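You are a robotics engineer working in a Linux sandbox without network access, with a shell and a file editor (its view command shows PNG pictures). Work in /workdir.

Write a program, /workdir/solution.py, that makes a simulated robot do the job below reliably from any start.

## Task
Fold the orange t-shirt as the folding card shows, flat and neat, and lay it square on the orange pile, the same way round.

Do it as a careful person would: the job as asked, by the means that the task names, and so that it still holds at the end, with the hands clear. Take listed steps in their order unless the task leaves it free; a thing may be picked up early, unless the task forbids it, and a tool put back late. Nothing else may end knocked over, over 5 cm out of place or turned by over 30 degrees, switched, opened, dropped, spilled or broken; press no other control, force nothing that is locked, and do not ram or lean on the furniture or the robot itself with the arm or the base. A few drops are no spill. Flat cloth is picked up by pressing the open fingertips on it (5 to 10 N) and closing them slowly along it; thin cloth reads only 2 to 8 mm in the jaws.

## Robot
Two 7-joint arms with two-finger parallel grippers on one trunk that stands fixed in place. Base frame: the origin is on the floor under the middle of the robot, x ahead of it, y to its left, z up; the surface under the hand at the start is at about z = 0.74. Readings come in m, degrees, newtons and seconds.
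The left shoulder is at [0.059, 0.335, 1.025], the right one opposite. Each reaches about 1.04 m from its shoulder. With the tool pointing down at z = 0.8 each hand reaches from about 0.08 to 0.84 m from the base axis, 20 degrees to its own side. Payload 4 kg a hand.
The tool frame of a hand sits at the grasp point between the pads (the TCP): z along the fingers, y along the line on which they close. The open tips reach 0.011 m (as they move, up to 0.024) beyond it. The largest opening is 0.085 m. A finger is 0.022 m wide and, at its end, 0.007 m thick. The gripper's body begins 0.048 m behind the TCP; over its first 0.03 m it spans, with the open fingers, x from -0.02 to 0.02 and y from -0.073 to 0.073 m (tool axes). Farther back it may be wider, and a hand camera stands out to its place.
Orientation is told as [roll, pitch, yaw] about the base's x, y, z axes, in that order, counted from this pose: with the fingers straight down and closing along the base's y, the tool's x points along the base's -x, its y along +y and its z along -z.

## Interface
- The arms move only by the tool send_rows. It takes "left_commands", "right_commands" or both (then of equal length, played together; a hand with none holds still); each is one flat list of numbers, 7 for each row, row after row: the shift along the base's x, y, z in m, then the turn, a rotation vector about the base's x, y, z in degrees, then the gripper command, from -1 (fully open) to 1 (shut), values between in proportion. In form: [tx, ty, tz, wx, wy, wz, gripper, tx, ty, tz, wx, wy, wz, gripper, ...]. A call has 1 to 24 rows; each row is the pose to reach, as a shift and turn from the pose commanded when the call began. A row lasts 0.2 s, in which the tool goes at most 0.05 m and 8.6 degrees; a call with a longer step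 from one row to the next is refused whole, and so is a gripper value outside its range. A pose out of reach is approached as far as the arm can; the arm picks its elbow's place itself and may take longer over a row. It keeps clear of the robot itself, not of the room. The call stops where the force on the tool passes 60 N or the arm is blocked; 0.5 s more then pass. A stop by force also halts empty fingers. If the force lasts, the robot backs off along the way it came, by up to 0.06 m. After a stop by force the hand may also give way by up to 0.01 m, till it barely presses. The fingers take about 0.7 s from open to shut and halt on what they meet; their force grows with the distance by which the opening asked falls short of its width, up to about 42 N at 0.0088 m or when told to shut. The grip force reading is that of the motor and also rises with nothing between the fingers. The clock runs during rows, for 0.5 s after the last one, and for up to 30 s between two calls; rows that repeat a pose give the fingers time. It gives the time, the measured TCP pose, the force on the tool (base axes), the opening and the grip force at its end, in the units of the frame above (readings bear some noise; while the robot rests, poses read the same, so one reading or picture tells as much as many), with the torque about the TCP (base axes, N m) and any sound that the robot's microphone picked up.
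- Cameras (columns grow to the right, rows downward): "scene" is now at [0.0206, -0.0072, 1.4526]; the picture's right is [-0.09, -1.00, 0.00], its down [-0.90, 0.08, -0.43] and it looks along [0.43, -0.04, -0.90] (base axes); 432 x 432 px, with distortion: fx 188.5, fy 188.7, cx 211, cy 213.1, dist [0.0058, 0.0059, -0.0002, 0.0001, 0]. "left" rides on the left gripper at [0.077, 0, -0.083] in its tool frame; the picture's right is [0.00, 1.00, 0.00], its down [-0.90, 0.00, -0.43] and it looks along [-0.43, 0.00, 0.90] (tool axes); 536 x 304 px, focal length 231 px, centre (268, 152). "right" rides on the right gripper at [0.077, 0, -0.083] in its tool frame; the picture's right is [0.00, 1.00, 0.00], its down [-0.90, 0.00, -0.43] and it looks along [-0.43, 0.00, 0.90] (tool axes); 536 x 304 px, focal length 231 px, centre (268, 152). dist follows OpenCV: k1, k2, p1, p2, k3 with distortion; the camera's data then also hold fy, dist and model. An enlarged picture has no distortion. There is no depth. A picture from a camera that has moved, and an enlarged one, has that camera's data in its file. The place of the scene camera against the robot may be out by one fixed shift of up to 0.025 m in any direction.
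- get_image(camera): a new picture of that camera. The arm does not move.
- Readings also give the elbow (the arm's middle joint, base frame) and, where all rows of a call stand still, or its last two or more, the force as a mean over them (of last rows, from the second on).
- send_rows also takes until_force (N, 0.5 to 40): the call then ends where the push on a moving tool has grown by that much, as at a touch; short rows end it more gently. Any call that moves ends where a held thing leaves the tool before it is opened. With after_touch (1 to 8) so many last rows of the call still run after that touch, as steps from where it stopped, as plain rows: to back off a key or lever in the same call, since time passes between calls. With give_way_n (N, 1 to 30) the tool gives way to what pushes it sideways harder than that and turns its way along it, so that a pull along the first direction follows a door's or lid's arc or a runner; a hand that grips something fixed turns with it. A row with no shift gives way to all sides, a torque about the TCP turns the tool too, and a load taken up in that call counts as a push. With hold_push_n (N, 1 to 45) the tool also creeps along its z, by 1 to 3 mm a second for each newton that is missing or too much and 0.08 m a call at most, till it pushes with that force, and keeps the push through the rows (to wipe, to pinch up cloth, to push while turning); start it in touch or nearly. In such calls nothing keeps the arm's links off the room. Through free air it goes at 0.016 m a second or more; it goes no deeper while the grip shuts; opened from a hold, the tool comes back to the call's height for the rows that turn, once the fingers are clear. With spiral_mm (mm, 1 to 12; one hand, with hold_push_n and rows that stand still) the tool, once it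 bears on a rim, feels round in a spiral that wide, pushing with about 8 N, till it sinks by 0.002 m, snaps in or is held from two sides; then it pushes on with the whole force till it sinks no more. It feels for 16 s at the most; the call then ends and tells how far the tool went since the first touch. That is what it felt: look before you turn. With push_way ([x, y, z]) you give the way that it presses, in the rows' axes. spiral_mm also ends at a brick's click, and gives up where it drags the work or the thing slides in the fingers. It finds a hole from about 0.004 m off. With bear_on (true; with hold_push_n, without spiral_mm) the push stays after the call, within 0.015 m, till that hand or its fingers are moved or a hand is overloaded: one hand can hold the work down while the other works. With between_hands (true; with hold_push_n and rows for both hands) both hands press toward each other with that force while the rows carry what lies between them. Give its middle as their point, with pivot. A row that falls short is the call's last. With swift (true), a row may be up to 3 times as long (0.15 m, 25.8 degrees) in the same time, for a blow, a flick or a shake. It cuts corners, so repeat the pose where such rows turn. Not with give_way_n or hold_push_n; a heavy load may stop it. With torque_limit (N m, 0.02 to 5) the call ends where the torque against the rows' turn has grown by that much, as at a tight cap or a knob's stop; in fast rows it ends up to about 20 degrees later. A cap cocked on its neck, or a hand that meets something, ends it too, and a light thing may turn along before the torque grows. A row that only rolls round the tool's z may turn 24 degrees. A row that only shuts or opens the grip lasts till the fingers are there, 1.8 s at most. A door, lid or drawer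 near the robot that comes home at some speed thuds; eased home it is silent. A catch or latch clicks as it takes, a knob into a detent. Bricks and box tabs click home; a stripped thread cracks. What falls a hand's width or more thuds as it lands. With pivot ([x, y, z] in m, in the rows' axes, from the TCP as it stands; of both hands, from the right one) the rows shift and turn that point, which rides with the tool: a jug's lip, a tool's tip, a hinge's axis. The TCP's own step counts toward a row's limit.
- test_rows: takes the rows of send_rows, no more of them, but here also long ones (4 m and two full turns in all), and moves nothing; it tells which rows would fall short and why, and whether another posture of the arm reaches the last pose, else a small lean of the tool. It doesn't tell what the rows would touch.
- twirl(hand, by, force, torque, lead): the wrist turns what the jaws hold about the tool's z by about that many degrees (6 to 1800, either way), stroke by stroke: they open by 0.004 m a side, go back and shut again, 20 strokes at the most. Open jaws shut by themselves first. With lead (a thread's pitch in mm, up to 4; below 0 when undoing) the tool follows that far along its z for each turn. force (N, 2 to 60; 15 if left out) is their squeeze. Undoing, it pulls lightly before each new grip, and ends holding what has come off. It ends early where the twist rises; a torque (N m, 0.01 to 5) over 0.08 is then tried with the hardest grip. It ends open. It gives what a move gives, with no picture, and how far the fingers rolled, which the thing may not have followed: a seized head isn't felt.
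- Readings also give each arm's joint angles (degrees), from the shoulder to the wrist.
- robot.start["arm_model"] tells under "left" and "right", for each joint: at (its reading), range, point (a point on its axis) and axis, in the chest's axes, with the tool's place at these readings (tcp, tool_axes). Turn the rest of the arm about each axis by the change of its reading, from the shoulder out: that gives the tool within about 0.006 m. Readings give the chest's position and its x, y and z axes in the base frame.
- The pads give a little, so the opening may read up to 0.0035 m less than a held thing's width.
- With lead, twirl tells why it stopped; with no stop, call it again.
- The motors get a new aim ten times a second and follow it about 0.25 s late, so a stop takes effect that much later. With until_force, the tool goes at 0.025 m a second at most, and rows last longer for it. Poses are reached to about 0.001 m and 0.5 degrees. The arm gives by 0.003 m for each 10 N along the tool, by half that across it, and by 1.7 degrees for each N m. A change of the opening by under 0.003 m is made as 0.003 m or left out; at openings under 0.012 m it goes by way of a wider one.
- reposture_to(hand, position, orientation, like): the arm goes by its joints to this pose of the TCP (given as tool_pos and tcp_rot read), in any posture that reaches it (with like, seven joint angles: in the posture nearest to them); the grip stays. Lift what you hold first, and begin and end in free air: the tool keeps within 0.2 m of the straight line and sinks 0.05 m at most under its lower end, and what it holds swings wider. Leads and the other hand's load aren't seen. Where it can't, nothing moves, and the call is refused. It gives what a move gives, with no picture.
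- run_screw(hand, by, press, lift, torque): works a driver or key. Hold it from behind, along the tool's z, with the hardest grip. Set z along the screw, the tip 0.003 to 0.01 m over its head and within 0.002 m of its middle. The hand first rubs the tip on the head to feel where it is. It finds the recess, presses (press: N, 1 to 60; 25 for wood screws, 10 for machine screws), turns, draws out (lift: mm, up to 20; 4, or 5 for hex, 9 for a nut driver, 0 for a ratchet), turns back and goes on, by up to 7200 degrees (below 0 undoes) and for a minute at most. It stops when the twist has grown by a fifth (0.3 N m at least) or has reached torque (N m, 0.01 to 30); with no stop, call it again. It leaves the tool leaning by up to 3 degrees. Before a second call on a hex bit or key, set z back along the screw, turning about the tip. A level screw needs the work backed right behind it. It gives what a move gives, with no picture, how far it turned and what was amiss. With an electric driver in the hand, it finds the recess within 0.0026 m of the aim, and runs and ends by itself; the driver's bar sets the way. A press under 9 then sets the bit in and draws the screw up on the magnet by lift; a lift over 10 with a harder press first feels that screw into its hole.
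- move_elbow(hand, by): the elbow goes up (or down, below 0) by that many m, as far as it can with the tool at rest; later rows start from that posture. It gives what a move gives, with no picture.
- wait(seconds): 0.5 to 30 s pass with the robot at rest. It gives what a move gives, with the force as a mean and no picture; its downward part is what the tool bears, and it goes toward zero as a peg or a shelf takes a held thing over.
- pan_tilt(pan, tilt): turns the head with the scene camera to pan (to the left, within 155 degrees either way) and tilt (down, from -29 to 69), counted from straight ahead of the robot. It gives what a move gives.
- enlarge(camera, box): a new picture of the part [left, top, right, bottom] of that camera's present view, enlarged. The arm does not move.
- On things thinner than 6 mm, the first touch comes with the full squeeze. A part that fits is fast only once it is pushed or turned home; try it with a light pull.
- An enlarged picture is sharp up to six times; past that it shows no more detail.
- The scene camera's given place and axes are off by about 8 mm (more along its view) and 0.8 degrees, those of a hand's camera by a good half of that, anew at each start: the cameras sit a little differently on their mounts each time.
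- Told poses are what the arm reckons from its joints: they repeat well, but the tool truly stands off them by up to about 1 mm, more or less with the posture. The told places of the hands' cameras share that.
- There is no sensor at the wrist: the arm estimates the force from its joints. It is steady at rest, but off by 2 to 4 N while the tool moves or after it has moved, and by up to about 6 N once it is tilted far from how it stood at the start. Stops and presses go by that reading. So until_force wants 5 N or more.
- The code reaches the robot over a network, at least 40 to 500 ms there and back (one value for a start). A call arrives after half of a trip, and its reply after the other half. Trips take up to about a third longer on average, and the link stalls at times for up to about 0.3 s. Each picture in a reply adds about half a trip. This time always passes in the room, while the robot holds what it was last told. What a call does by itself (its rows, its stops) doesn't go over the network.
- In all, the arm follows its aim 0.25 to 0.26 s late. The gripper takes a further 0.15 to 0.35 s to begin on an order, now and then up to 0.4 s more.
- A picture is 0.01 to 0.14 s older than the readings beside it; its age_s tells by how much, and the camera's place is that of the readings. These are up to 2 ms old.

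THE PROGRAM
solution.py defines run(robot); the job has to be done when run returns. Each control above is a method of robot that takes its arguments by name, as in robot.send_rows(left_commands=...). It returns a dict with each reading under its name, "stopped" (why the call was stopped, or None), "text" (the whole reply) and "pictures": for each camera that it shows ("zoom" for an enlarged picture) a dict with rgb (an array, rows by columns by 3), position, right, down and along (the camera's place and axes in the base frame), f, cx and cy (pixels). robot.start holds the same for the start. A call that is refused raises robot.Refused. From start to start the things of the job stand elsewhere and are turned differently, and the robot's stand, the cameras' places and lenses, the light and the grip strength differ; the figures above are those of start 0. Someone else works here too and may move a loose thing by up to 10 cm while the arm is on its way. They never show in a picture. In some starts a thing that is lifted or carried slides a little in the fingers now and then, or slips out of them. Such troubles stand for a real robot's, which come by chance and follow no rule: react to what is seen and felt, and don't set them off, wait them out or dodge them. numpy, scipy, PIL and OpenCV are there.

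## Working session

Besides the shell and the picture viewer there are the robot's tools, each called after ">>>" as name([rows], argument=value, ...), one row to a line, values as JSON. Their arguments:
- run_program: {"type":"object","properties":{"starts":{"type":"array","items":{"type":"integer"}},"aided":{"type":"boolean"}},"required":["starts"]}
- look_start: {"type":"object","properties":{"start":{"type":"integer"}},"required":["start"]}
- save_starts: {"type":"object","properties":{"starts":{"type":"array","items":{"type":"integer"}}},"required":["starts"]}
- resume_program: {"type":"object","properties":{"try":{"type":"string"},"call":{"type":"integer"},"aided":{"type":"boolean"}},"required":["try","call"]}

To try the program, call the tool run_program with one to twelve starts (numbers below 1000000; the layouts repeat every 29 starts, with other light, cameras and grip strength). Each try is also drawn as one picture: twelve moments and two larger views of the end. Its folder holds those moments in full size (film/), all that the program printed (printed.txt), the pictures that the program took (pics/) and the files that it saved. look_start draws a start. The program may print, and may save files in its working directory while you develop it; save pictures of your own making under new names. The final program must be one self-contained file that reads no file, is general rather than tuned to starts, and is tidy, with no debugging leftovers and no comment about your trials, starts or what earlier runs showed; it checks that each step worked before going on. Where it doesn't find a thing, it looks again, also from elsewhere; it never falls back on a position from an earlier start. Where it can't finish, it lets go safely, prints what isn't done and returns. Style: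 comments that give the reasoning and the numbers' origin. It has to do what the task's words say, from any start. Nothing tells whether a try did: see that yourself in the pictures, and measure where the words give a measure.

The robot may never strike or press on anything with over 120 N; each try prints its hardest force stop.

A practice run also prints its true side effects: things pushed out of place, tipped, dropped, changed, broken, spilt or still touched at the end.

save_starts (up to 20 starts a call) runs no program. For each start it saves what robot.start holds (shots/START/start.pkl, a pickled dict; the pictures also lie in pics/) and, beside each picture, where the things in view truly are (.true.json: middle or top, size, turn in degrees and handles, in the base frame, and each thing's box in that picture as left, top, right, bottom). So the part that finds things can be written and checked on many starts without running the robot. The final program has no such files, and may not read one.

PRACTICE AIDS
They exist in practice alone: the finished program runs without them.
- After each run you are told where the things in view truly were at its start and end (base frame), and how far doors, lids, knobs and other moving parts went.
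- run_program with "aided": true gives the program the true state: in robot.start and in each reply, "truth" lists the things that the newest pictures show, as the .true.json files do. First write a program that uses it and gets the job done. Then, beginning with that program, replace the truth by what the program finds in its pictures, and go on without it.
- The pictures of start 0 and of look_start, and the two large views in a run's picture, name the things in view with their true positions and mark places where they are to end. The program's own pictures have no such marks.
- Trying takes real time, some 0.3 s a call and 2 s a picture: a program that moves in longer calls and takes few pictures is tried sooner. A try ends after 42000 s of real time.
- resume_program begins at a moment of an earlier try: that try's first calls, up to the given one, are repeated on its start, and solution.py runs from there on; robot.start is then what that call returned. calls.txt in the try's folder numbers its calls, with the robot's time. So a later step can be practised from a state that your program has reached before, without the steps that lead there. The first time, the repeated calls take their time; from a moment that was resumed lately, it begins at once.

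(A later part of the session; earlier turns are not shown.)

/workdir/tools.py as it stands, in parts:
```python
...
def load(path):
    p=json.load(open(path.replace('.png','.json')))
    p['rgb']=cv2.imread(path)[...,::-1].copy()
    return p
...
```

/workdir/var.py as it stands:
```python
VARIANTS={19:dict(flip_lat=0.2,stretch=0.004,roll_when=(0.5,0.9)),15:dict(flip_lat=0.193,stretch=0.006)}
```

View /workdir/v/a.png

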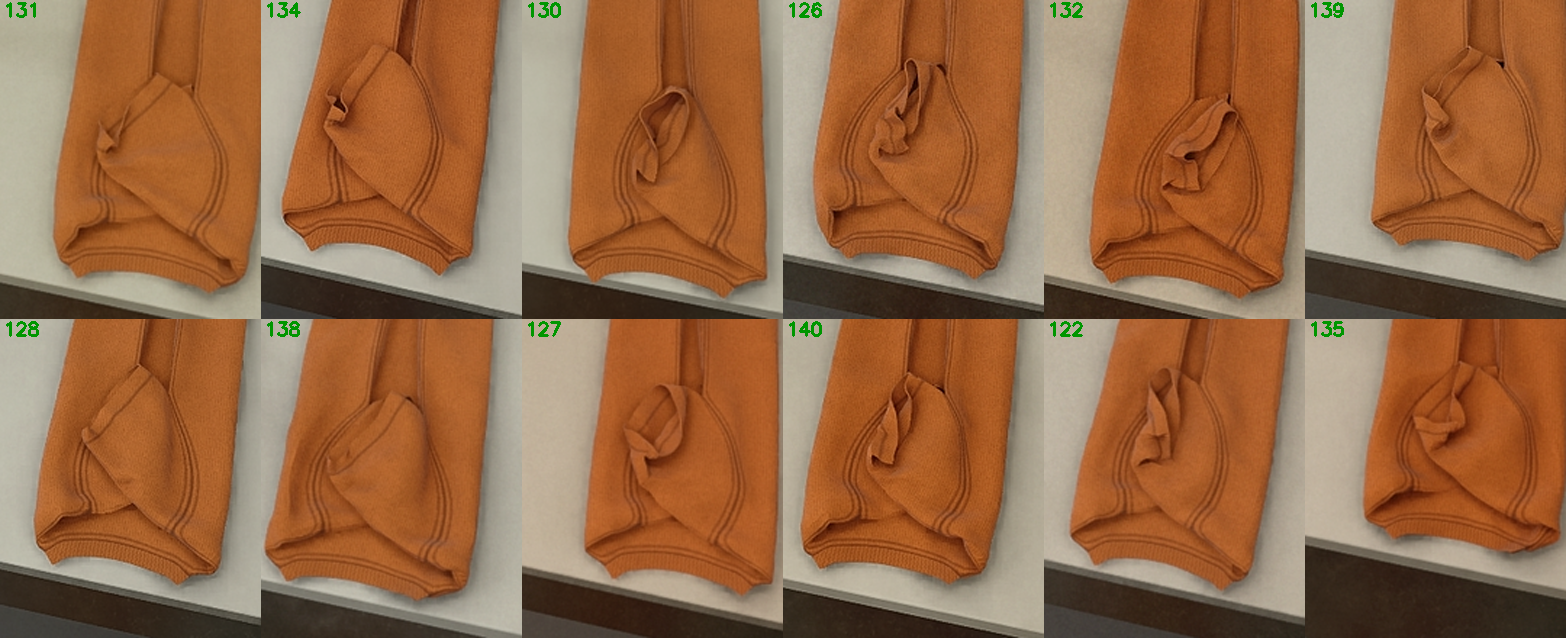

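```bash
cd /workdir && python3 pick.py 024 131,134,130,128,138,140 result:0:zoom:0 3 1.15; python3 - <<'E'
import cv2
im=cv2.imread('/workdir/v/a.png'); h=im.shape[0]//2; w=im.shape[1]//3
import numpy as np
t=[im[r*h+60:r*h+400,c*w+60:c*w+440] for r in range(2) for c in range(3)]
cv2.imwrite('/workdir/v/a.png',np.vstack([np.hstack(t[:3]),np.hstack(t[3:])]))
E
python3 -c "
import json;print([t for t in json.load(open('/workdir/shots/15/pics/000_scene.true.json'))['things'] if 'shirt' in t['name']])" | cut -c1-1500
```

```text
[{'name': 'orange t-shirt', 'centre': [0.525, -0.03, 0.742], 'corners': [[0.291, 0.133, 0.742], [0.296, -0.2, 0.742], [0.644, -0.28, 0.743], [0.636, 0.224, 0.743]], 'top_z': 0.749, 'own_corners': [[0.291, 0.133, 0.742], [0.296, -0.2, 0.742], [0.644, -0.28, 0.743], [0.636, 0.224, 0.743]], 'lies_open': 1.0, 'neck': [0.728, -0.026, 0.742], 'box': [154, 178, 249, 259]}, {'name': 'folded orange t-shirt', 'centre': [0.448, 0.452, 0.771], 'size': [0.189, 0.229, 0.021], 'yaw': -115.0, 'tilt': 0, 'foot_top_z': [0.761, 0.782], 'box': [69, 211, 130, 260]}, {'name': 'folded orange t-shirt', 'centre': [0.457, 0.457, 0.75], 'size': [0.189, 0.229, 0.021], 'yaw': -118.0, 'tilt': 0, 'foot_top_z': [0.738, 0.762], 'box': [102, 211, 131, 260]}]
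```

View /workdir/v/a.png

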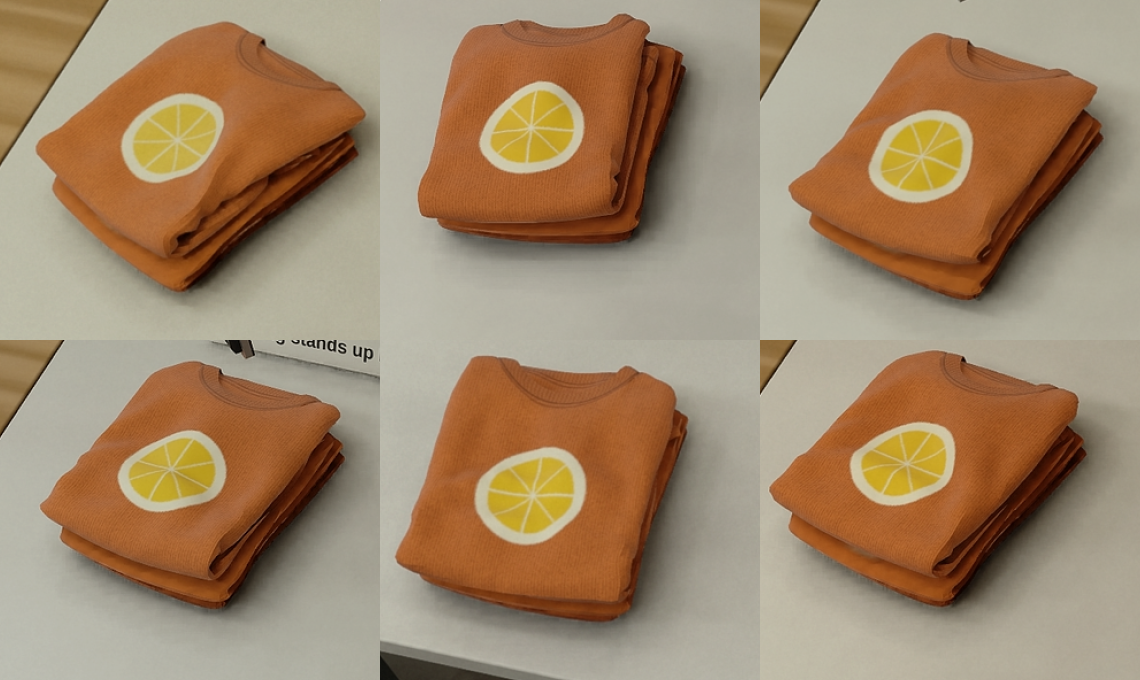

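```bash
cd /workdir && ls && wc -l sol.py dev.py var.py && cat sol.py
```

```text
dev.py
errors.pkl
exp1.py
exp2.py
exp3.py
exp4.py
exp5.py
fake.py
fin.py
lg.sh
lib0.py
log.txt
mkres.py
pf.py
pf2.py
pick.py
pics
po.py
runs
rv.py
sheet.py
sheet2.py
shots
sol.py
sol_010.py
sol_012.py
sol_014.py
sol_017.py
sol_024.py
solution.py
start0
t1.py
tools.py
v
var.py
zs.py
  879 sol.py
   70 dev.py
    1 var.py
  950 total
"""Fold the orange t-shirt as its card shows and lay it on the orange pile."""
from collections import namedtuple

import cv2
import numpy as np
from scipy.ndimage import map_coordinates
from scipy.spatial.transform import Rotation

HANDS = ("left", "right")
SIDE = {"left": 1, "right": -1}
AHEAD, LEFT, UP = np.eye(3)
FINGERS_DOWN = np.diag([-1.0, 1.0, -1.0])

TABLE = 0.74
TIP = 0.024
WRIST = 0.334
NEAREST, FARTHEST = 0.265, 0.715
HAND_CAMERA = np.array([0.077, 0, -0.083 - TIP])

HALF_SHIRT = np.array([(0, 0), (0, 0.166), (0.258, 0.167), (0.248, 0.203), (0.337, 0.258),
                       (0.349, 0.245), (0.395, 0.165), (0.433, 0.072), (0.448, 0.054),
                       (0.438, 0.04), (0.433, 0)])
LENGTH = 0.448
ELBOW_LEAN = {"left": -20, "right": 5}

Pose = namedtuple("Pose", "tip R opening")
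Grip = namedtuple("Grip", "depth opening tilt thickness")

FLIP_GRIP = Grip(0.017, 0.025, 2, 0.002)
CORNER_GRIP = Grip(0.021, 0.026, 3, 0.002)
CUFF_GRIP = Grip(0.024, 0.030, 3, 0.002)
HEM_GRIP = Grip(0.027, 0.031, 7, 0.004)
PACKET_GRIP = Grip(0.028, 0.038, 8, 0.008)
HOLDS = 0.0014

FOLD_LINE = 0.09
PILE_TOP = TABLE + 0.042
HEAD_AIMS = ((12, 58), (12, 58), (-15, 55), (40, 55), (12, 42))


class P:
    flip_lat = 0.178
    stretch = 0.012
    roll_when = (0, 0.4)
    flip_roll = 17
    friction = 0.15
    half_hem = 0.079
    half_top = 0.081
    hem_to = 0.445
    hem_lat = 0.058
    packet_lat = 0.055
    packet_stretch = 0
    roll = 28
    touch = 0.11
    lay_in = 0.054
    lay_open = 0.03
    scoop = 35
    scoop_open = 0.06
    scoop_in = 0.015
    scoop_depth = 0.045
    hang_pitch = 25
    left_roll = 28
    rake = 0.016
    pin_roll = 25
    rake_always = False
    carry_step = 0.04
    lay_pitch = 12
    lay_z = 0.045
    lay_step = 0.03
    stop = None


class Trouble(Exception):
    """The job cannot go on."""


def note(*a):
    pass


# ---------------------------------------------------------------- geometry

def turn(axis, degrees):
    axis = np.asarray(axis, float)
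    return Rotation.from_rotvec(axis / np.linalg.norm(axis) * np.radians(degrees)).as_matrix()


def upright(yaw):
    return turn(UP, yaw) @ FINGERS_DOWN


def closing_along(way, about):
    yaw = np.degrees(np.arctan2(way[1], way[0])) - 90
    return upright(about + (yaw - about + 90) % 180 - 90)


class Frame:
    def __init__(self, origin, yaw):
        self.origin, self.yaw, self.R = np.array(origin, float), yaw, turn(UP, yaw)
        self.along, self.across = self.R[:, 0], self.R[:, 1]

    def at(self, along, across=0.0, up=0.0):
        return self.origin + np.stack(np.broadcast_arrays(along, across, up), -1) @ self.R.T

    def local(self, points):
        return (points - self.origin) @ self.R


def robust_fit(misfit, spread, scales):
    spread = np.asarray(spread, float)
    x = np.zeros(len(spread))
    for scale in scales:
        for _ in range(5):
            r = misfit(x)
            slope = np.stack([(misfit(x + 0.02 * d) - r) / 0.02 for d in np.diag(spread)], 1)
            weight = 100 / len(r) / (scale ** 2 + r ** 2)
            weighted = slope.T * weight
            x = x - spread * np.linalg.solve(weighted @ slope + np.eye(len(x)), weighted @ r + x / spread)
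    return x


# ------------------------------------------------------------------ seeing

class View:
    def __init__(self, picture):
        self.rgb = picture["rgb"]
        self.place = np.array(picture["position"], float)
        self.axes = np.array([picture[k] for k in ("right", "down", "along")], float)
        self.focal = np.array([picture["f"], picture.get("fy", picture["f"])])
        self.centre = np.array([picture["cx"], picture["cy"]])

    def corrected(self, error):
        view = object.__new__(View)
        view.__dict__.update(self.__dict__)
        view.place = self.place + error[:3] @ self.axes
        view.axes = Rotation.from_rotvec(error[3:]).as_matrix() @ self.axes
        return view

    def pixels(self, points):
        seen = (points - self.place) @ self.axes.T
        return seen[..., :2] / np.maximum(seen[..., 2:], 1e-3) * self.focal + self.centre

    def points(self, pixels, z):
        flat = (pixels - self.centre) / self.focal
        rays = flat @ self.axes[:2] + self.axes[2]
        return self.place + rays * ((z - self.place[2]) / rays[..., 2:])


def is_orange(rgb):
    r, g, b = np.moveaxis(rgb.astype(np.float32), -1, 0)
    return (r - b > 0.47 * r) & (g - b < 0.52 * (r - b)) & (r > 25)


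def is_yellow(rgb):
    r, g, b = np.moveaxis(rgb.astype(np.float32), -1, 0)
    return (r - b > 0.5 * r) & (g - b > 0.68 * (r - b)) & (r > 60)


class Plan:
    CELL = 0.001

    def __init__(self, view, middle, half, z):
        self.middle, self.half, self.z = middle, half, z
        self.corner = np.asarray(middle[:2]) - half
        cells = np.arange(0, 2 * half, self.CELL)
        x, y = np.meshgrid(self.corner[0] + cells, self.corner[1] + cells, indexing="ij")
        pixels = view.pixels(np.stack([x, y, np.full_like(x, z)], -1)).astype(np.float32)
        self.rgb = cv2.remap(cv2.GaussianBlur(view.rgb, (3, 3), 0.6), pixels, None, cv2.INTER_LINEAR)
        self.orange = cv2.morphologyEx(is_orange(self.rgb).astype(np.uint8), cv2.MORPH_OPEN, np.ones((3, 3)))

    def to_points(self, cells):
        flat = self.corner + np.asarray(cells) * self.CELL
        return np.concatenate([flat, np.full(flat.shape[:-1] + (1,), self.z)], -1)

    def things(self, least=0.015):
        solid = np.zeros_like(self.orange)
        cv2.drawContours(solid, cv2.findContours(self.orange, cv2.RETR_EXTERNAL, cv2.CHAIN_APPROX_NONE)[0], -1, 1, -1)
        cores = (cv2.distanceTransform(solid, cv2.DIST_L2, 5) * self.CELL > 0.025).astype(np.uint8)
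        gap, owner = cv2.distanceTransformWithLabels(1 - cores, cv2.DIST_L2, 5)
        masks = ((owner == label) & (solid > 0) & (gap * self.CELL < 0.07) for label in np.unique(owner[cores > 0]))
        found = [Patch(self, mask.astype(np.uint8)) for mask in masks if mask.sum() * self.CELL ** 2 > least]
        return sorted(found, key=lambda patch: -patch.area)


class Patch:
    def __init__(self, plan, mask):
        self.plan, self.mask = plan, mask
        cells = np.argwhere(mask)
        self.area = len(cells) * plan.CELL ** 2
        self.middle = plan.to_points(cells.mean(0))
        line = max(cv2.findContours(mask, cv2.RETR_EXTERNAL, cv2.CHAIN_APPROX_NONE)[0], key=len)
        self.outline = plan.to_points(line[:, 0, ::-1])
        self.field = plan.CELL * (cv2.distanceTransform(1 - mask, cv2.DIST_L2, 5)
                                  - cv2.distanceTransform(mask, cv2.DIST_L2, 5))
        yellow = np.argwhere(is_yellow(plan.rgb) & (self.field < -0.005))
        self.print_area = len(yellow) * plan.CELL ** 2
        self.print = plan.to_points(yellow.mean(0)) if self.print_area > 0.0008 else None

    def outside(self, points):
        cells = (np.asarray(points)[..., :2] - self.plan.corner) / self.plan.CELL
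        return map_coordinates(self.field, cells.reshape(-1, 2).T, order=1, mode="nearest").reshape(cells.shape[:-1])

    def farthest(self, way, near):
        gap = np.linalg.norm(self.outline - near, axis=1)
        rim = self.outline[gap < max(0.06, gap.min() + 0.02)]
        return rim[rim @ way > (rim @ way).max() - 0.002 * np.linalg.norm(way)].mean(0)

    def reach(self, start, way):
        steps = np.arange(0, 0.5, 0.0005)
        return steps[np.argmax(self.outside(start + steps[:, None] * way) > 0)]


def sides_of(patch, frame, *alongs):
    return np.array([np.mean([side * patch.reach(frame.at(along), side * frame.across) for along in alongs])
                     for side in (-1, 1)])


def collar_middle(patch, shirt):
    tips = [patch.farthest(shirt.along + 0.15 * side * shirt.across, shirt.at(LENGTH, side * 0.054)) for side in (1, -1)]
    return shirt.local(np.mean(tips, 0))[1].clip(-0.012, 0.012)


def table_edge(patch, shirt):
    plan, start = patch.plan, shirt.at(0.03)
    row, column = ((start[:2] - plan.corner) / plan.CELL).astype(int)
    red = np.median(plan.rgb[row::-1, column - 20:column + 20, 0], 1)
    return start[0] - plan.CELL * np.argmax(np.r_[red < 0.6 * np.median(red[:20]), True])


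def shirt_outline(right=-1.0, left=1.0):
    corners = np.vstack([HALF_SHIRT, HALF_SHIRT[-2::-1] * [1, -1]])
    run = np.r_[0, np.cumsum(np.linalg.norm(np.diff(corners, axis=0), axis=1))]
    along, across = (np.interp(np.arange(0, run[-1], 0.005), run, c) for c in corners.T)
    return along, across.clip(right, left)


def fit_shirt(patch, yaw, right=-1.0, left=1.0, hint=None):
    along, across = shirt_outline(right, left)
    moments = cv2.moments(np.c_[along, across].astype(np.float32))
    middle = np.array([moments["m10"], moments["m01"], 0]) / moments["m00"]

    def fitted(start, used, scales):
        def frame(x):
            centre = start.at(*middle) + [x[0], x[1], 0]
            return Frame(centre - turn(UP, start.yaw + x[2]) @ middle, start.yaw + x[2])
        return frame(robust_fit(lambda x: patch.outside(frame(x).at(along[used], across[used])), [0.05, 0.05, 20], scales))

    starts = [fitted(Frame([*patch.middle[:2], TABLE] - turn(UP, yaw) @ middle, yaw), along > -1, (0.03, 0.01))]
    used = (across > right) & (across < left) & (np.abs(across) < 0.17)
    fits = [fitted(start, used, (0.008, 0.003)) for start in starts + [hint] * (hint is not None)]
    return min(fits, key=lambda fit: np.abs(patch.outside(fit.at(along[used], across[used]))).clip(0, 0.01).mean())


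def fit_strip(patch, yaw, span):
    frame = Frame([*patch.middle[:2], TABLE], yaw)
    for _ in range(3):
        along = np.linspace(-span, span, 15)
        left, right = (np.array([patch.reach(frame.at(s), side * frame.across) for s in along]) for side in (1, -1))
        slope, shift = np.polyfit(along, (left - right) / 2, 1)
        frame = Frame(frame.at(0, shift), frame.yaw + np.degrees(slope))
    return frame, np.median(left + right)


# ------------------------------------------------------------------ moving

class Arm:
    def __init__(self, model, chest):
        self.angles = np.array(model["at"], float)
        self.points = np.array(model["point"]) + chest
        self.axes = np.array(model["axis"], float)
        self.limits = np.array(model["range"], float)
        self.tcp = np.array(model["tcp"]) + chest
        self.R = Rotation.from_matrix(np.array(model["tool_axes"]).T).as_matrix()
        self.shoulder = np.array([self.points[1][0], self.points[0][1], self.points[1][2]])

    def forward(self, angles):
        R, shift, points, axes = np.eye(3), np.zeros(3), [], []
        for point, axis, change in zip(self.points, self.axes, angles - self.angles):
            points.append(R @ point + shift)
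            axes.append(R @ axis)
            step = turn(axes[-1], change)
            R, shift = step @ R, step @ (shift - points[-1]) + points[-1]
        return R @ self.tcp + shift, R @ self.R, np.array(points), np.array(axes)

    def posture(self, side, tcp, R, lean):
        wrist = tcp - (WRIST - TIP) * R[:, 2] - self.shoulder
        heading = np.degrees(np.arctan2(wrist[1], wrist[0]))
        results = []
        for roll in (-120, 0, 120):
            angles = np.array([-side * heading, 30, lean, 90, 0, 60, roll])
            for _ in range(30):
                at, axes_now, points, axes = self.forward(angles)
                error = np.r_[tcp - at, 0.3 * Rotation.from_matrix(R @ axes_now.T).as_rotvec()]
                jacobian = np.vstack([np.cross(axes, at - points).T, 0.3 * axes.T])
                jacobian[:, 2] = 0
                step = jacobian.T @ np.linalg.solve(jacobian @ jacobian.T + 1e-4 * np.eye(6), error)
                step *= 0.3 / max(0.3, np.abs(step).max())
                angles = np.clip(angles + np.degrees(step), *self.limits.T)
            results.append((np.linalg.norm(error), angles))
        return min(results, key=lambda result: result[0])[1]

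    def strain(self, tip, R):
        distance = np.linalg.norm(tip - WRIST * R[:, 2] - self.shoulder)
        return max(NEAREST - distance, distance - FARTHEST, 0)

    def leant(self, tip, R, axis=None):
        if axis is None:
            axis = np.cross(R[:, 2], tip - self.shoulder)
        options = (turn(axis, degrees) @ R for degrees in sorted(range(-60, 61), key=abs))
        return min(options, key=lambda option: self.strain(tip, option))


class Rig:
    def __init__(self, robot):
        self.robot, self.now = robot, dict(robot.start)
        chest = np.array(self.now["chest position"])
        self.arms = {hand: Arm(self.now["arm_model"][hand], chest) for hand in HANDS}
        self.asked = {hand: self.opening(hand) for hand in HANDS}
        self.errors = {camera: np.zeros(6) for camera in ("scene",) + HANDS}
        self.scene = None

    def call(self, name, **arguments):
        reply = getattr(self.robot, name)(**arguments)
        self.now.update(reply)
        return reply

    def opening(self, hand):
        return self.now[hand + "_opening"]

    def pose(self, hand):
        R = Rotation.from_euler("xyz", self.now[hand + "_tcp_rot"], degrees=True).as_matrix() @ FINGERS_DOWN
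        return Pose(np.array(self.now[hand + "_tool_pos"]) + TIP * R[:, 2], R, self.asked[hand])

    def play(self, paths, **options):
        count = len(next(iter(paths.values())))
        for part in np.array_split(np.arange(count), -(-count // 24)):
            rows = {}
            for hand, path in paths.items():
                start, numbers = self.pose(hand), []
                for tip, R, opening in (path[i] for i in part):
                    numbers += [*(tip - start.tip - TIP * (R[:, 2] - start.R[:, 2])),
                                *Rotation.from_matrix(R @ start.R.T).as_rotvec(degrees=True),
                                np.clip(1 - 2 * opening / 0.085, -1, 1)]
                    self.asked[hand] = opening
                rows[hand + "_commands"] = [float(number) for number in numbers]
            stopped = self.call("send_rows", **rows, **options)["stopped"]
            if stopped:
                raise Trouble(stopped)

    def move(self, *stops, step=0.04, **options):
        last = {hand: self.pose(hand) for hand in stops[0]}
        paths = {hand: [] for hand in last}
        for stop in stops:
            stop = {hand: pose._replace(R=self.arms[hand].leant(pose.tip, pose.R)) for hand, pose in stop.items()}
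            turns = {hand: Rotation.from_matrix(stop[hand].R @ last[hand].R.T) for hand in stop}
            rows = int(1 + max(max(np.linalg.norm(stop[hand].tip - last[hand].tip) / step,
                                   np.degrees(turns[hand].magnitude()) / 7.5) for hand in stop))
< truncated lines 399-654 >
...(x0 + 0.34, drop + 0.04, 25, 0.8),
                           held(hem + 0.025, drop + 0.045, 30)]):
            return
        note("up", [rig.opening(hand) * 1000 for hand in HANDS])
        path = []
        for share in (0.02, 0.08, 0.16, 0.27, 0.4, 0.54, 0.67, 0.8, 0.9):
            laid = share * drop
            hanging, pull = drop - laid, laid * np.interp(share, (0.16, 0.54), (0.4, P.friction))
            path.append(held(hem + 0.015 * (1 - share) - laid - pull * np.arcsinh(hanging / pull),
                             np.hypot(hanging, pull) - pull + 0.008, np.interp(share, (0, 0.8), (30, 0)),
                             roll=np.interp(share, P.roll_when, (0, P.flip_roll))))
        rig.move(*path, held(hem - drop, 0.013, 0, roll=P.flip_roll), step=0.035)
        note("down", [rig.opening(hand) * 1000 for hand in HANDS])
        self.let_go(-AHEAD * 0.012, 0.035)
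        self.middle = np.array([hem - 0.235, y1, TABLE])

    def turn_face_down(self):
        for _ in range(3):
            self.flip()
            patch = self.look()
            if patch.print is None:
                break
        else:
            raise Trouble("the shirt still lies face up")
        self.check_collar(patch)

    def check_collar(self, patch):
        along, across = shirt_outline()
        for sweeps in range(3):
            self.shirt = fit_shirt(patch, 180)
            misfit = patch.outside(self.shirt.at(along, across))
            missing = misfit[(np.abs(across) < 0.1) & (along > 0.3)].max()
            note("flipped", self.shirt.origin[:2], self.shirt.yaw, "fit", np.percentile(np.abs(misfit), [50, 90, 100]) * 1000, "missing", missing, "body", sides_of(patch, self.shirt, 0.04, 0.12, 0.2))
            if np.median(np.abs(misfit)) > 0.015:
                raise Trouble("the shirt does not lie spread out")
            if missing < 0.03 and not (P.rake_always and sweeps == 0):
                return
            if sweeps < 2:
                self.open_collar(missing, (P.rake, 0.01)[sweeps])
                patch = self.look()
        raise Trouble("the collar lies folded over")

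    def open_collar(self, missing, height):
        rig, shirt = self.rig, self.shirt
        R = closing_along(shirt.across, 180)
        pin = turn(shirt.along, P.pin_roll) @ closing_along(shirt.across, 180)

        def poses(along, up, pin_up):
            return {"right": Pose(shirt.at(along, 0, up - 0.011), R, 0.08), "left": Pose(shirt.at(0.05, 0, pin_up), pin, 0)}

        start = min(0.29, LENGTH - 2 * missing - 0.02)
        rig.move({"left": poses(start, 0.09, 0.08)["left"]})
        rig.move(poses(start, 0.09, 0.03))
        rig.move(poses(start, 0.03, 0.015), poses(start, height + 0.004, 0.006))
        rig.play({"left": [rig.pose("left")] * 3}, hold_push_n=5, bear_on=True)
        try:
            rig.move(*({"right": poses(along, up, 0)["right"]} for along, up in
                       ((start + 0.01, height), (0.39, height + 0.002), (LENGTH + 0.03, 0.035))), step=0.02, until_force=6)
            note("raked", rig.now["right_force"], rig.now["left_force"])
        except Trouble as snag:
            note("raked", str(snag), shirt.local(rig.pose("right").tip), rig.now["right_force"], rig.now["left_force"])
            rig.shift(["right"], -shirt.along * 0.04 + UP * 0.004, -shirt.along * 0.07 + UP * 0.03)
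            note("raked", "back", rig.now["right_force"], rig.now["left_force"])

    def swing_side(self, side, limits):
        rig = self.rig
        own, other = HANDS[::-side]
        grips = {other: CORNER_GRIP, own: CUFF_GRIP}

        def plan(patch):
            shirt = self.shirt = fit_shirt(patch, self.shirt.yaw, *limits, hint=self.shirt)
            out = side * shirt.across
            corner = shirt.local(patch.farthest(out - shirt.along, shirt.at(0, side * 0.166)))[0] + 0.018
            edges = {other: shirt.at(corner, side * patch.reach(shirt.at(corner + 0.005), out)),
                     own: patch.farthest(out + 0.3 * shirt.along, shirt.at(0.33, side * 0.25)) - 0.004 * shirt.along}
            hem, top = (side * sides_of(patch, shirt, *alongs)[::side] for alongs in ((0.03, 0.07), (0.36, 0.39)))
            collar = side * collar_middle(patch, shirt)
            if limits[0] == -1:
                lines = {other: hem.mean() + P.half_hem, own: collar + P.half_top + 0.003}
            else:
                lines = {other: hem[0] + 2 * P.half_hem, own: (collar + top[0] + 3 * P.half_top) / 2}
            note("side", shirt.origin[:2], shirt.yaw, "at", *[shirt.local(e)[:2] for e in edges.values()], "hem", hem, "top", top, "collar", collar, "lines", list(lines.values()))
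            return {hand: self.bite(hand, edges[hand], -out, grips[hand], 180, -20 * (hand == other))
                    for hand in HANDS}, (shirt, edges, lines)

        shirt, edges, lines = self.take(plan)
        slack = {other: 0.004, own: -0.007}
        path = []
        for share in np.linspace(0.1, 1, 12):
            path.append({})
            for hand in HANDS:
                start = rig.pose(hand)
                radius = max(0, side * shirt.local(edges[hand])[1] - grips[hand].depth - lines[hand].clip(0.06, 0.1) + slack[hand])
                tip = start.tip - side * shirt.across * radius * (1 - np.cos(np.pi * share))
                tip[2] = TABLE + 0.7 * radius * np.sin(np.pi * share) + 0.002 + (0.019 if hand == other else 0.014) * share
                path[-1][hand] = Pose(tip, turn(shirt.along, side * 25 * share * (hand == other)) @ start.R, 0)
        if self.carry(path[:5], path[5:]):
            note("over", [rig.opening(hand) * 1000 for hand in HANDS])
            self.let_go(-side * shirt.across * 0.018)
            self.middle = shirt.at(0.235)

    def fold_side(self, side, limits):
        for _ in range(3):
            self.swing_side(side, limits)
            if (side * self.shirt.local(self.look().outline)[:, 1]).max() < FOLD_LINE + 0.045:
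                return
        raise Trouble("a side of the shirt would not stay folded")

    def draw_left(self, by):
        def plan(patch):
            shirt = self.shirt = fit_shirt(patch, self.shirt.yaw, -FOLD_LINE, 1, hint=self.shirt)
            return {hand: self.bite(hand, shirt.at(along, -patch.reach(shirt.at(along), -shirt.across)), shirt.across,
                                    CUFF_GRIP, 180, roll)
                    for hand, along, roll in (("left", 0.35, 0), ("right", 0.05, -20))}, None

        self.take(plan)
        self.rig.shift(HANDS, UP * 0.008 + LEFT * 0.01, UP * 0.008 + LEFT * by)
        self.let_go(LEFT * 0.018)
        self.shirt = Frame(self.shirt.origin + LEFT * by, self.shirt.yaw)
        self.middle = self.middle + LEFT * by

    def fold_sides(self):
        self.fold_side(-1, (-1, 1))
        y = self.shirt.origin[1]
        ahead, aside, _ = self.shirt.at(0, 0.166) - self.rig.arms["left"].shoulder
        wanted = max(-aside - np.sqrt(max(0, 0.85 ** 2 - ahead ** 2)), -0.045 - y)
        if wanted > 0.02:
            self.draw_left(min(wanted + 0.015, self.look_at_pile().outline[:, 1].min() - 0.155 - y))
        self.fold_side(1, (-FOLD_LINE, 1))

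    def swing_hem(self):
        rig = self.rig
        lat, grip = P.hem_lat, HEM_GRIP

        def collar_end(patch, strip):
            collar = strip.local(patch.outline)[:, 0].max()
            return collar, sides_of(patch, strip, collar - 0.05, collar - 0.07, collar - 0.09).mean()

        def plan(patch):
            strip, _ = fit_strip(patch, self.shirt.yaw, 0.17)
            middle = sides_of(patch, strip, -0.19, -0.17).mean()
            hems = {hand: patch.reach(strip.at(0, middle - side * lat), -strip.along) for hand, side in SIDE.items()}
            note("strip", [np.ptp(sides_of(patch, strip, s)) for s in (-0.19, -0.1, 0, 0.1, 0.18)], list(hems.values()), collar_end(patch, strip), middle, strip.yaw, "collar", collar_middle(patch, Frame(strip.at(-0.225), strip.yaw)))
            return ({hand: self.bite(hand, strip.at(-hems[hand], middle - side * lat), strip.along, grip)
                     for hand, side in SIDE.items()}, (strip, collar_end(patch, strip)))

        def path(shares, collar, middle):
            last = collar - grip.opening / 2 - (LENGTH - P.hem_to) - grip.depth
            radius = (last - first) / 2
            return [{hand: Pose(strip.at(first + radius * (1 - np.cos(np.pi * share)),
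                                         aside + share * (middle - aside) - side * lat,
                                         0.65 * radius * np.sin(np.pi * share) + 0.004 + 0.02 * share),
                                closing_along(strip.along, -90 * side), 0) for hand, side in SIDE.items()}
                    for share in shares]

        strip, end = self.take(plan, 0.006, 0.26)
        self.shirt = strip
        first, aside, _ = np.mean([strip.local(rig.pose(hand).tip) for hand in HANDS], 0)
        if not self.carry(path(np.linspace(0.08, 0.43, 6), *end), step=0.045):
            return
        near = strip.at(end[0] - 0.1)
        for patch in Plan(rig.zoom(near, 0.16), near, 0.2, TABLE + 0.006).things()[:1]:
            now = np.array(collar_end(patch, strip))
            note("half", now - end)
            if np.abs(now - end - [-grip.opening / 2, 0]).max() < 0.03:
                end = now + [grip.opening / 2, 0]
        rig.move(*path(np.linspace(0.5, 1, 8), *end), step=0.045)
        note("hem", [rig.opening(hand) * 1000 for hand in HANDS])
        self.let_go(strip.along * 0.018, 0.035)
        self.middle = strip.at(end[0] - 0.12)

    def fold_hem(self):
        for _ in range(3):
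            self.swing_hem()
            length = np.ptp(self.shirt.local(self.look(0.011, 0.26).outline)[:, 0])
            if length < 0.38:
                break
        if length > 0.27:
            raise Trouble("the hem did not come to the collar")

    def lift_onto_pile(self):
        rig = self.rig
        lat, grip = P.packet_lat, PACKET_GRIP
        rolls = {"left": P.left_roll, "right": -P.roll}

        def plan(patch):
            packet, width = fit_strip(patch, self.shirt.yaw, 0.07)
            folds = {hand: patch.reach(packet.at(0, -side * lat), -packet.along) for hand, side in SIDE.items()}
            length = packet.local(patch.outline)[:, 0].max() + np.mean(list(folds.values()))
            note("packet", width, length, list(folds.values()), packet.yaw)
            return ({hand: self.scoop(hand, packet.at(-folds[hand], -side * lat), packet.along, rolls[hand]) if P.scoop else
                     self.bite(hand, packet.at(-folds[hand], -side * lat), packet.along, grip, -90, rolls[hand])
                     for hand, side in SIDE.items()}, (packet, length))

        def held(frame, along, up, pitch, share=1.0):
            def poses(degrees):
                return {hand: Pose(frame.at(along, side * (lat + share * P.packet_stretch / 2), up), frame.R @ turn(LEFT, -degrees)
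                                   @ turn(AHEAD, -rolls[hand]) @ upright(-90), 0) for hand, side in SIDE.items()}
            return min((poses(degrees) for degrees in sorted(range(-45, 81, 5), key=lambda d: abs(d - pitch))),
                       key=lambda option: sum(rig.arms[hand].strain(*option[hand][:2]) for hand in HANDS))

        pile, _ = self.measure_pile(0.032)
        rig.rest()
        seen = self.look_at_pile()
        packet, length = self.take(plan, 0.011, 0.17, self.shirt.along * (P.scoop_in + 0.012) if P.scoop else None)
        drop = length - (P.scoop_depth if P.scoop else grip.depth)
        clear = drop + 0.035
        here = Frame([*(rig.pose("left").tip + rig.pose("right").tip)[:2] / 2, TABLE], packet.yaw - 180)
        if not self.carry([held(here, -0.015, 0.05, -0.85 * P.scoop, 0)],
                          [held(here, -0.04, 0.13, -0.5 * P.scoop, 0.5), held(here, -0.06, drop + 0.02, 0.4 * P.hang_pitch),
                           held(here, -0.04, PILE_TOP - TABLE + clear, P.hang_pitch)], step=0.035):
            return False
        note("lifted", [rig.opening(hand) * 1000 for hand in HANDS])
        if not all(map(rig.holds, HANDS)):
            raise Trouble("the folded shirt slipped from a hand")
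        pile, seen = self.follow_pile(pile, seen)
        rig.move(held(pile, P.touch, clear, P.hang_pitch), step=P.carry_step)
        pile, _ = self.follow_pile(pile, seen)
        note("hang", np.degrees(np.arcsin(rig.pose("left").R[:, 2] @ pile.along / np.cos(np.radians(P.left_roll)))))
        end = P.lay_in - length / 2
        rig.move(held(pile, P.touch, clear - 0.01, P.hang_pitch), held(pile, P.touch, drop, P.hang_pitch), held(pile, P.touch - 0.035, drop - 0.035, 0.9 * P.hang_pitch),
                 held(pile, end + 0.07, 0.085, 10 + P.lay_pitch * 0.6), held(pile, end + 0.018, P.lay_z + 0.013, 4 + P.lay_pitch * 0.8),
                 held(pile, end, P.lay_z, P.lay_pitch), step=P.lay_step)
        note("laid", [rig.opening(hand) * 1000 for hand in HANDS])
        rig.shift(HANDS, np.zeros(3), opening=P.lay_open)
        poses = {hand: rig.pose(hand) for hand in HANDS}
        rig.move(*({hand: pose._replace(tip=pose.tip - back * pose.R[:, 2] + UP * up) for hand, pose in poses.items()}
                   for back, up in ((0.045, 0.003), (0.06, 0.05))), step=0.02)
        rig.rest()
        self.pile = pile
        return True

    def turn_onto_pile(self):
        if not any(self.lift_onto_pile() for _ in range(3)):
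            raise Trouble("the folded shirt would not stay in the fingers")
        top, patch = self.measure_pile(0.05)
        rim = self.pile.local(patch.outline)[:, :2]
        note("result", rim.min(0), rim.max(0), "print", self.pile.local(patch.print)[:2], top.yaw - self.pile.yaw)
        self.rig.rest()

    def give_up(self):
        rig = self.rig
        if 0 in rig.asked.values():
            poses = {hand: rig.pose(hand) for hand in HANDS}
            down = max(0, min(pose.tip[2] for pose in poses.values()) - PILE_TOP - 0.04)
            rig.shift(HANDS, -UP * down)
            self.let_go(np.zeros(3), 0.04)
        rig.rest()


def run(robot):
    job = Job(robot)
    steps = (("find the shirt and its pile", job.search), ("check the cameras", job.calibrate),
             ("turn the shirt face down", job.turn_face_down), ("fold sides and sleeves in", job.fold_sides),
             ("fold the hem to the collar", job.fold_hem), ("turn it over onto the pile", job.turn_onto_pile))
    for number, (_, step) in enumerate(steps):
        try:
            step()
        except (Trouble, robot.Refused) as trouble:
            note("TROUBLE", str(trouble))
            print(f"Not done: {', '.join(name for name, _ in steps[number:])} ({trouble}).")
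            try:
                job.give_up()
            except (Trouble, robot.Refused) as more:
                print(f"The hands could not be brought clear ({more}).")
            return
    print("The shirt is folded and lies on its pile.")
```

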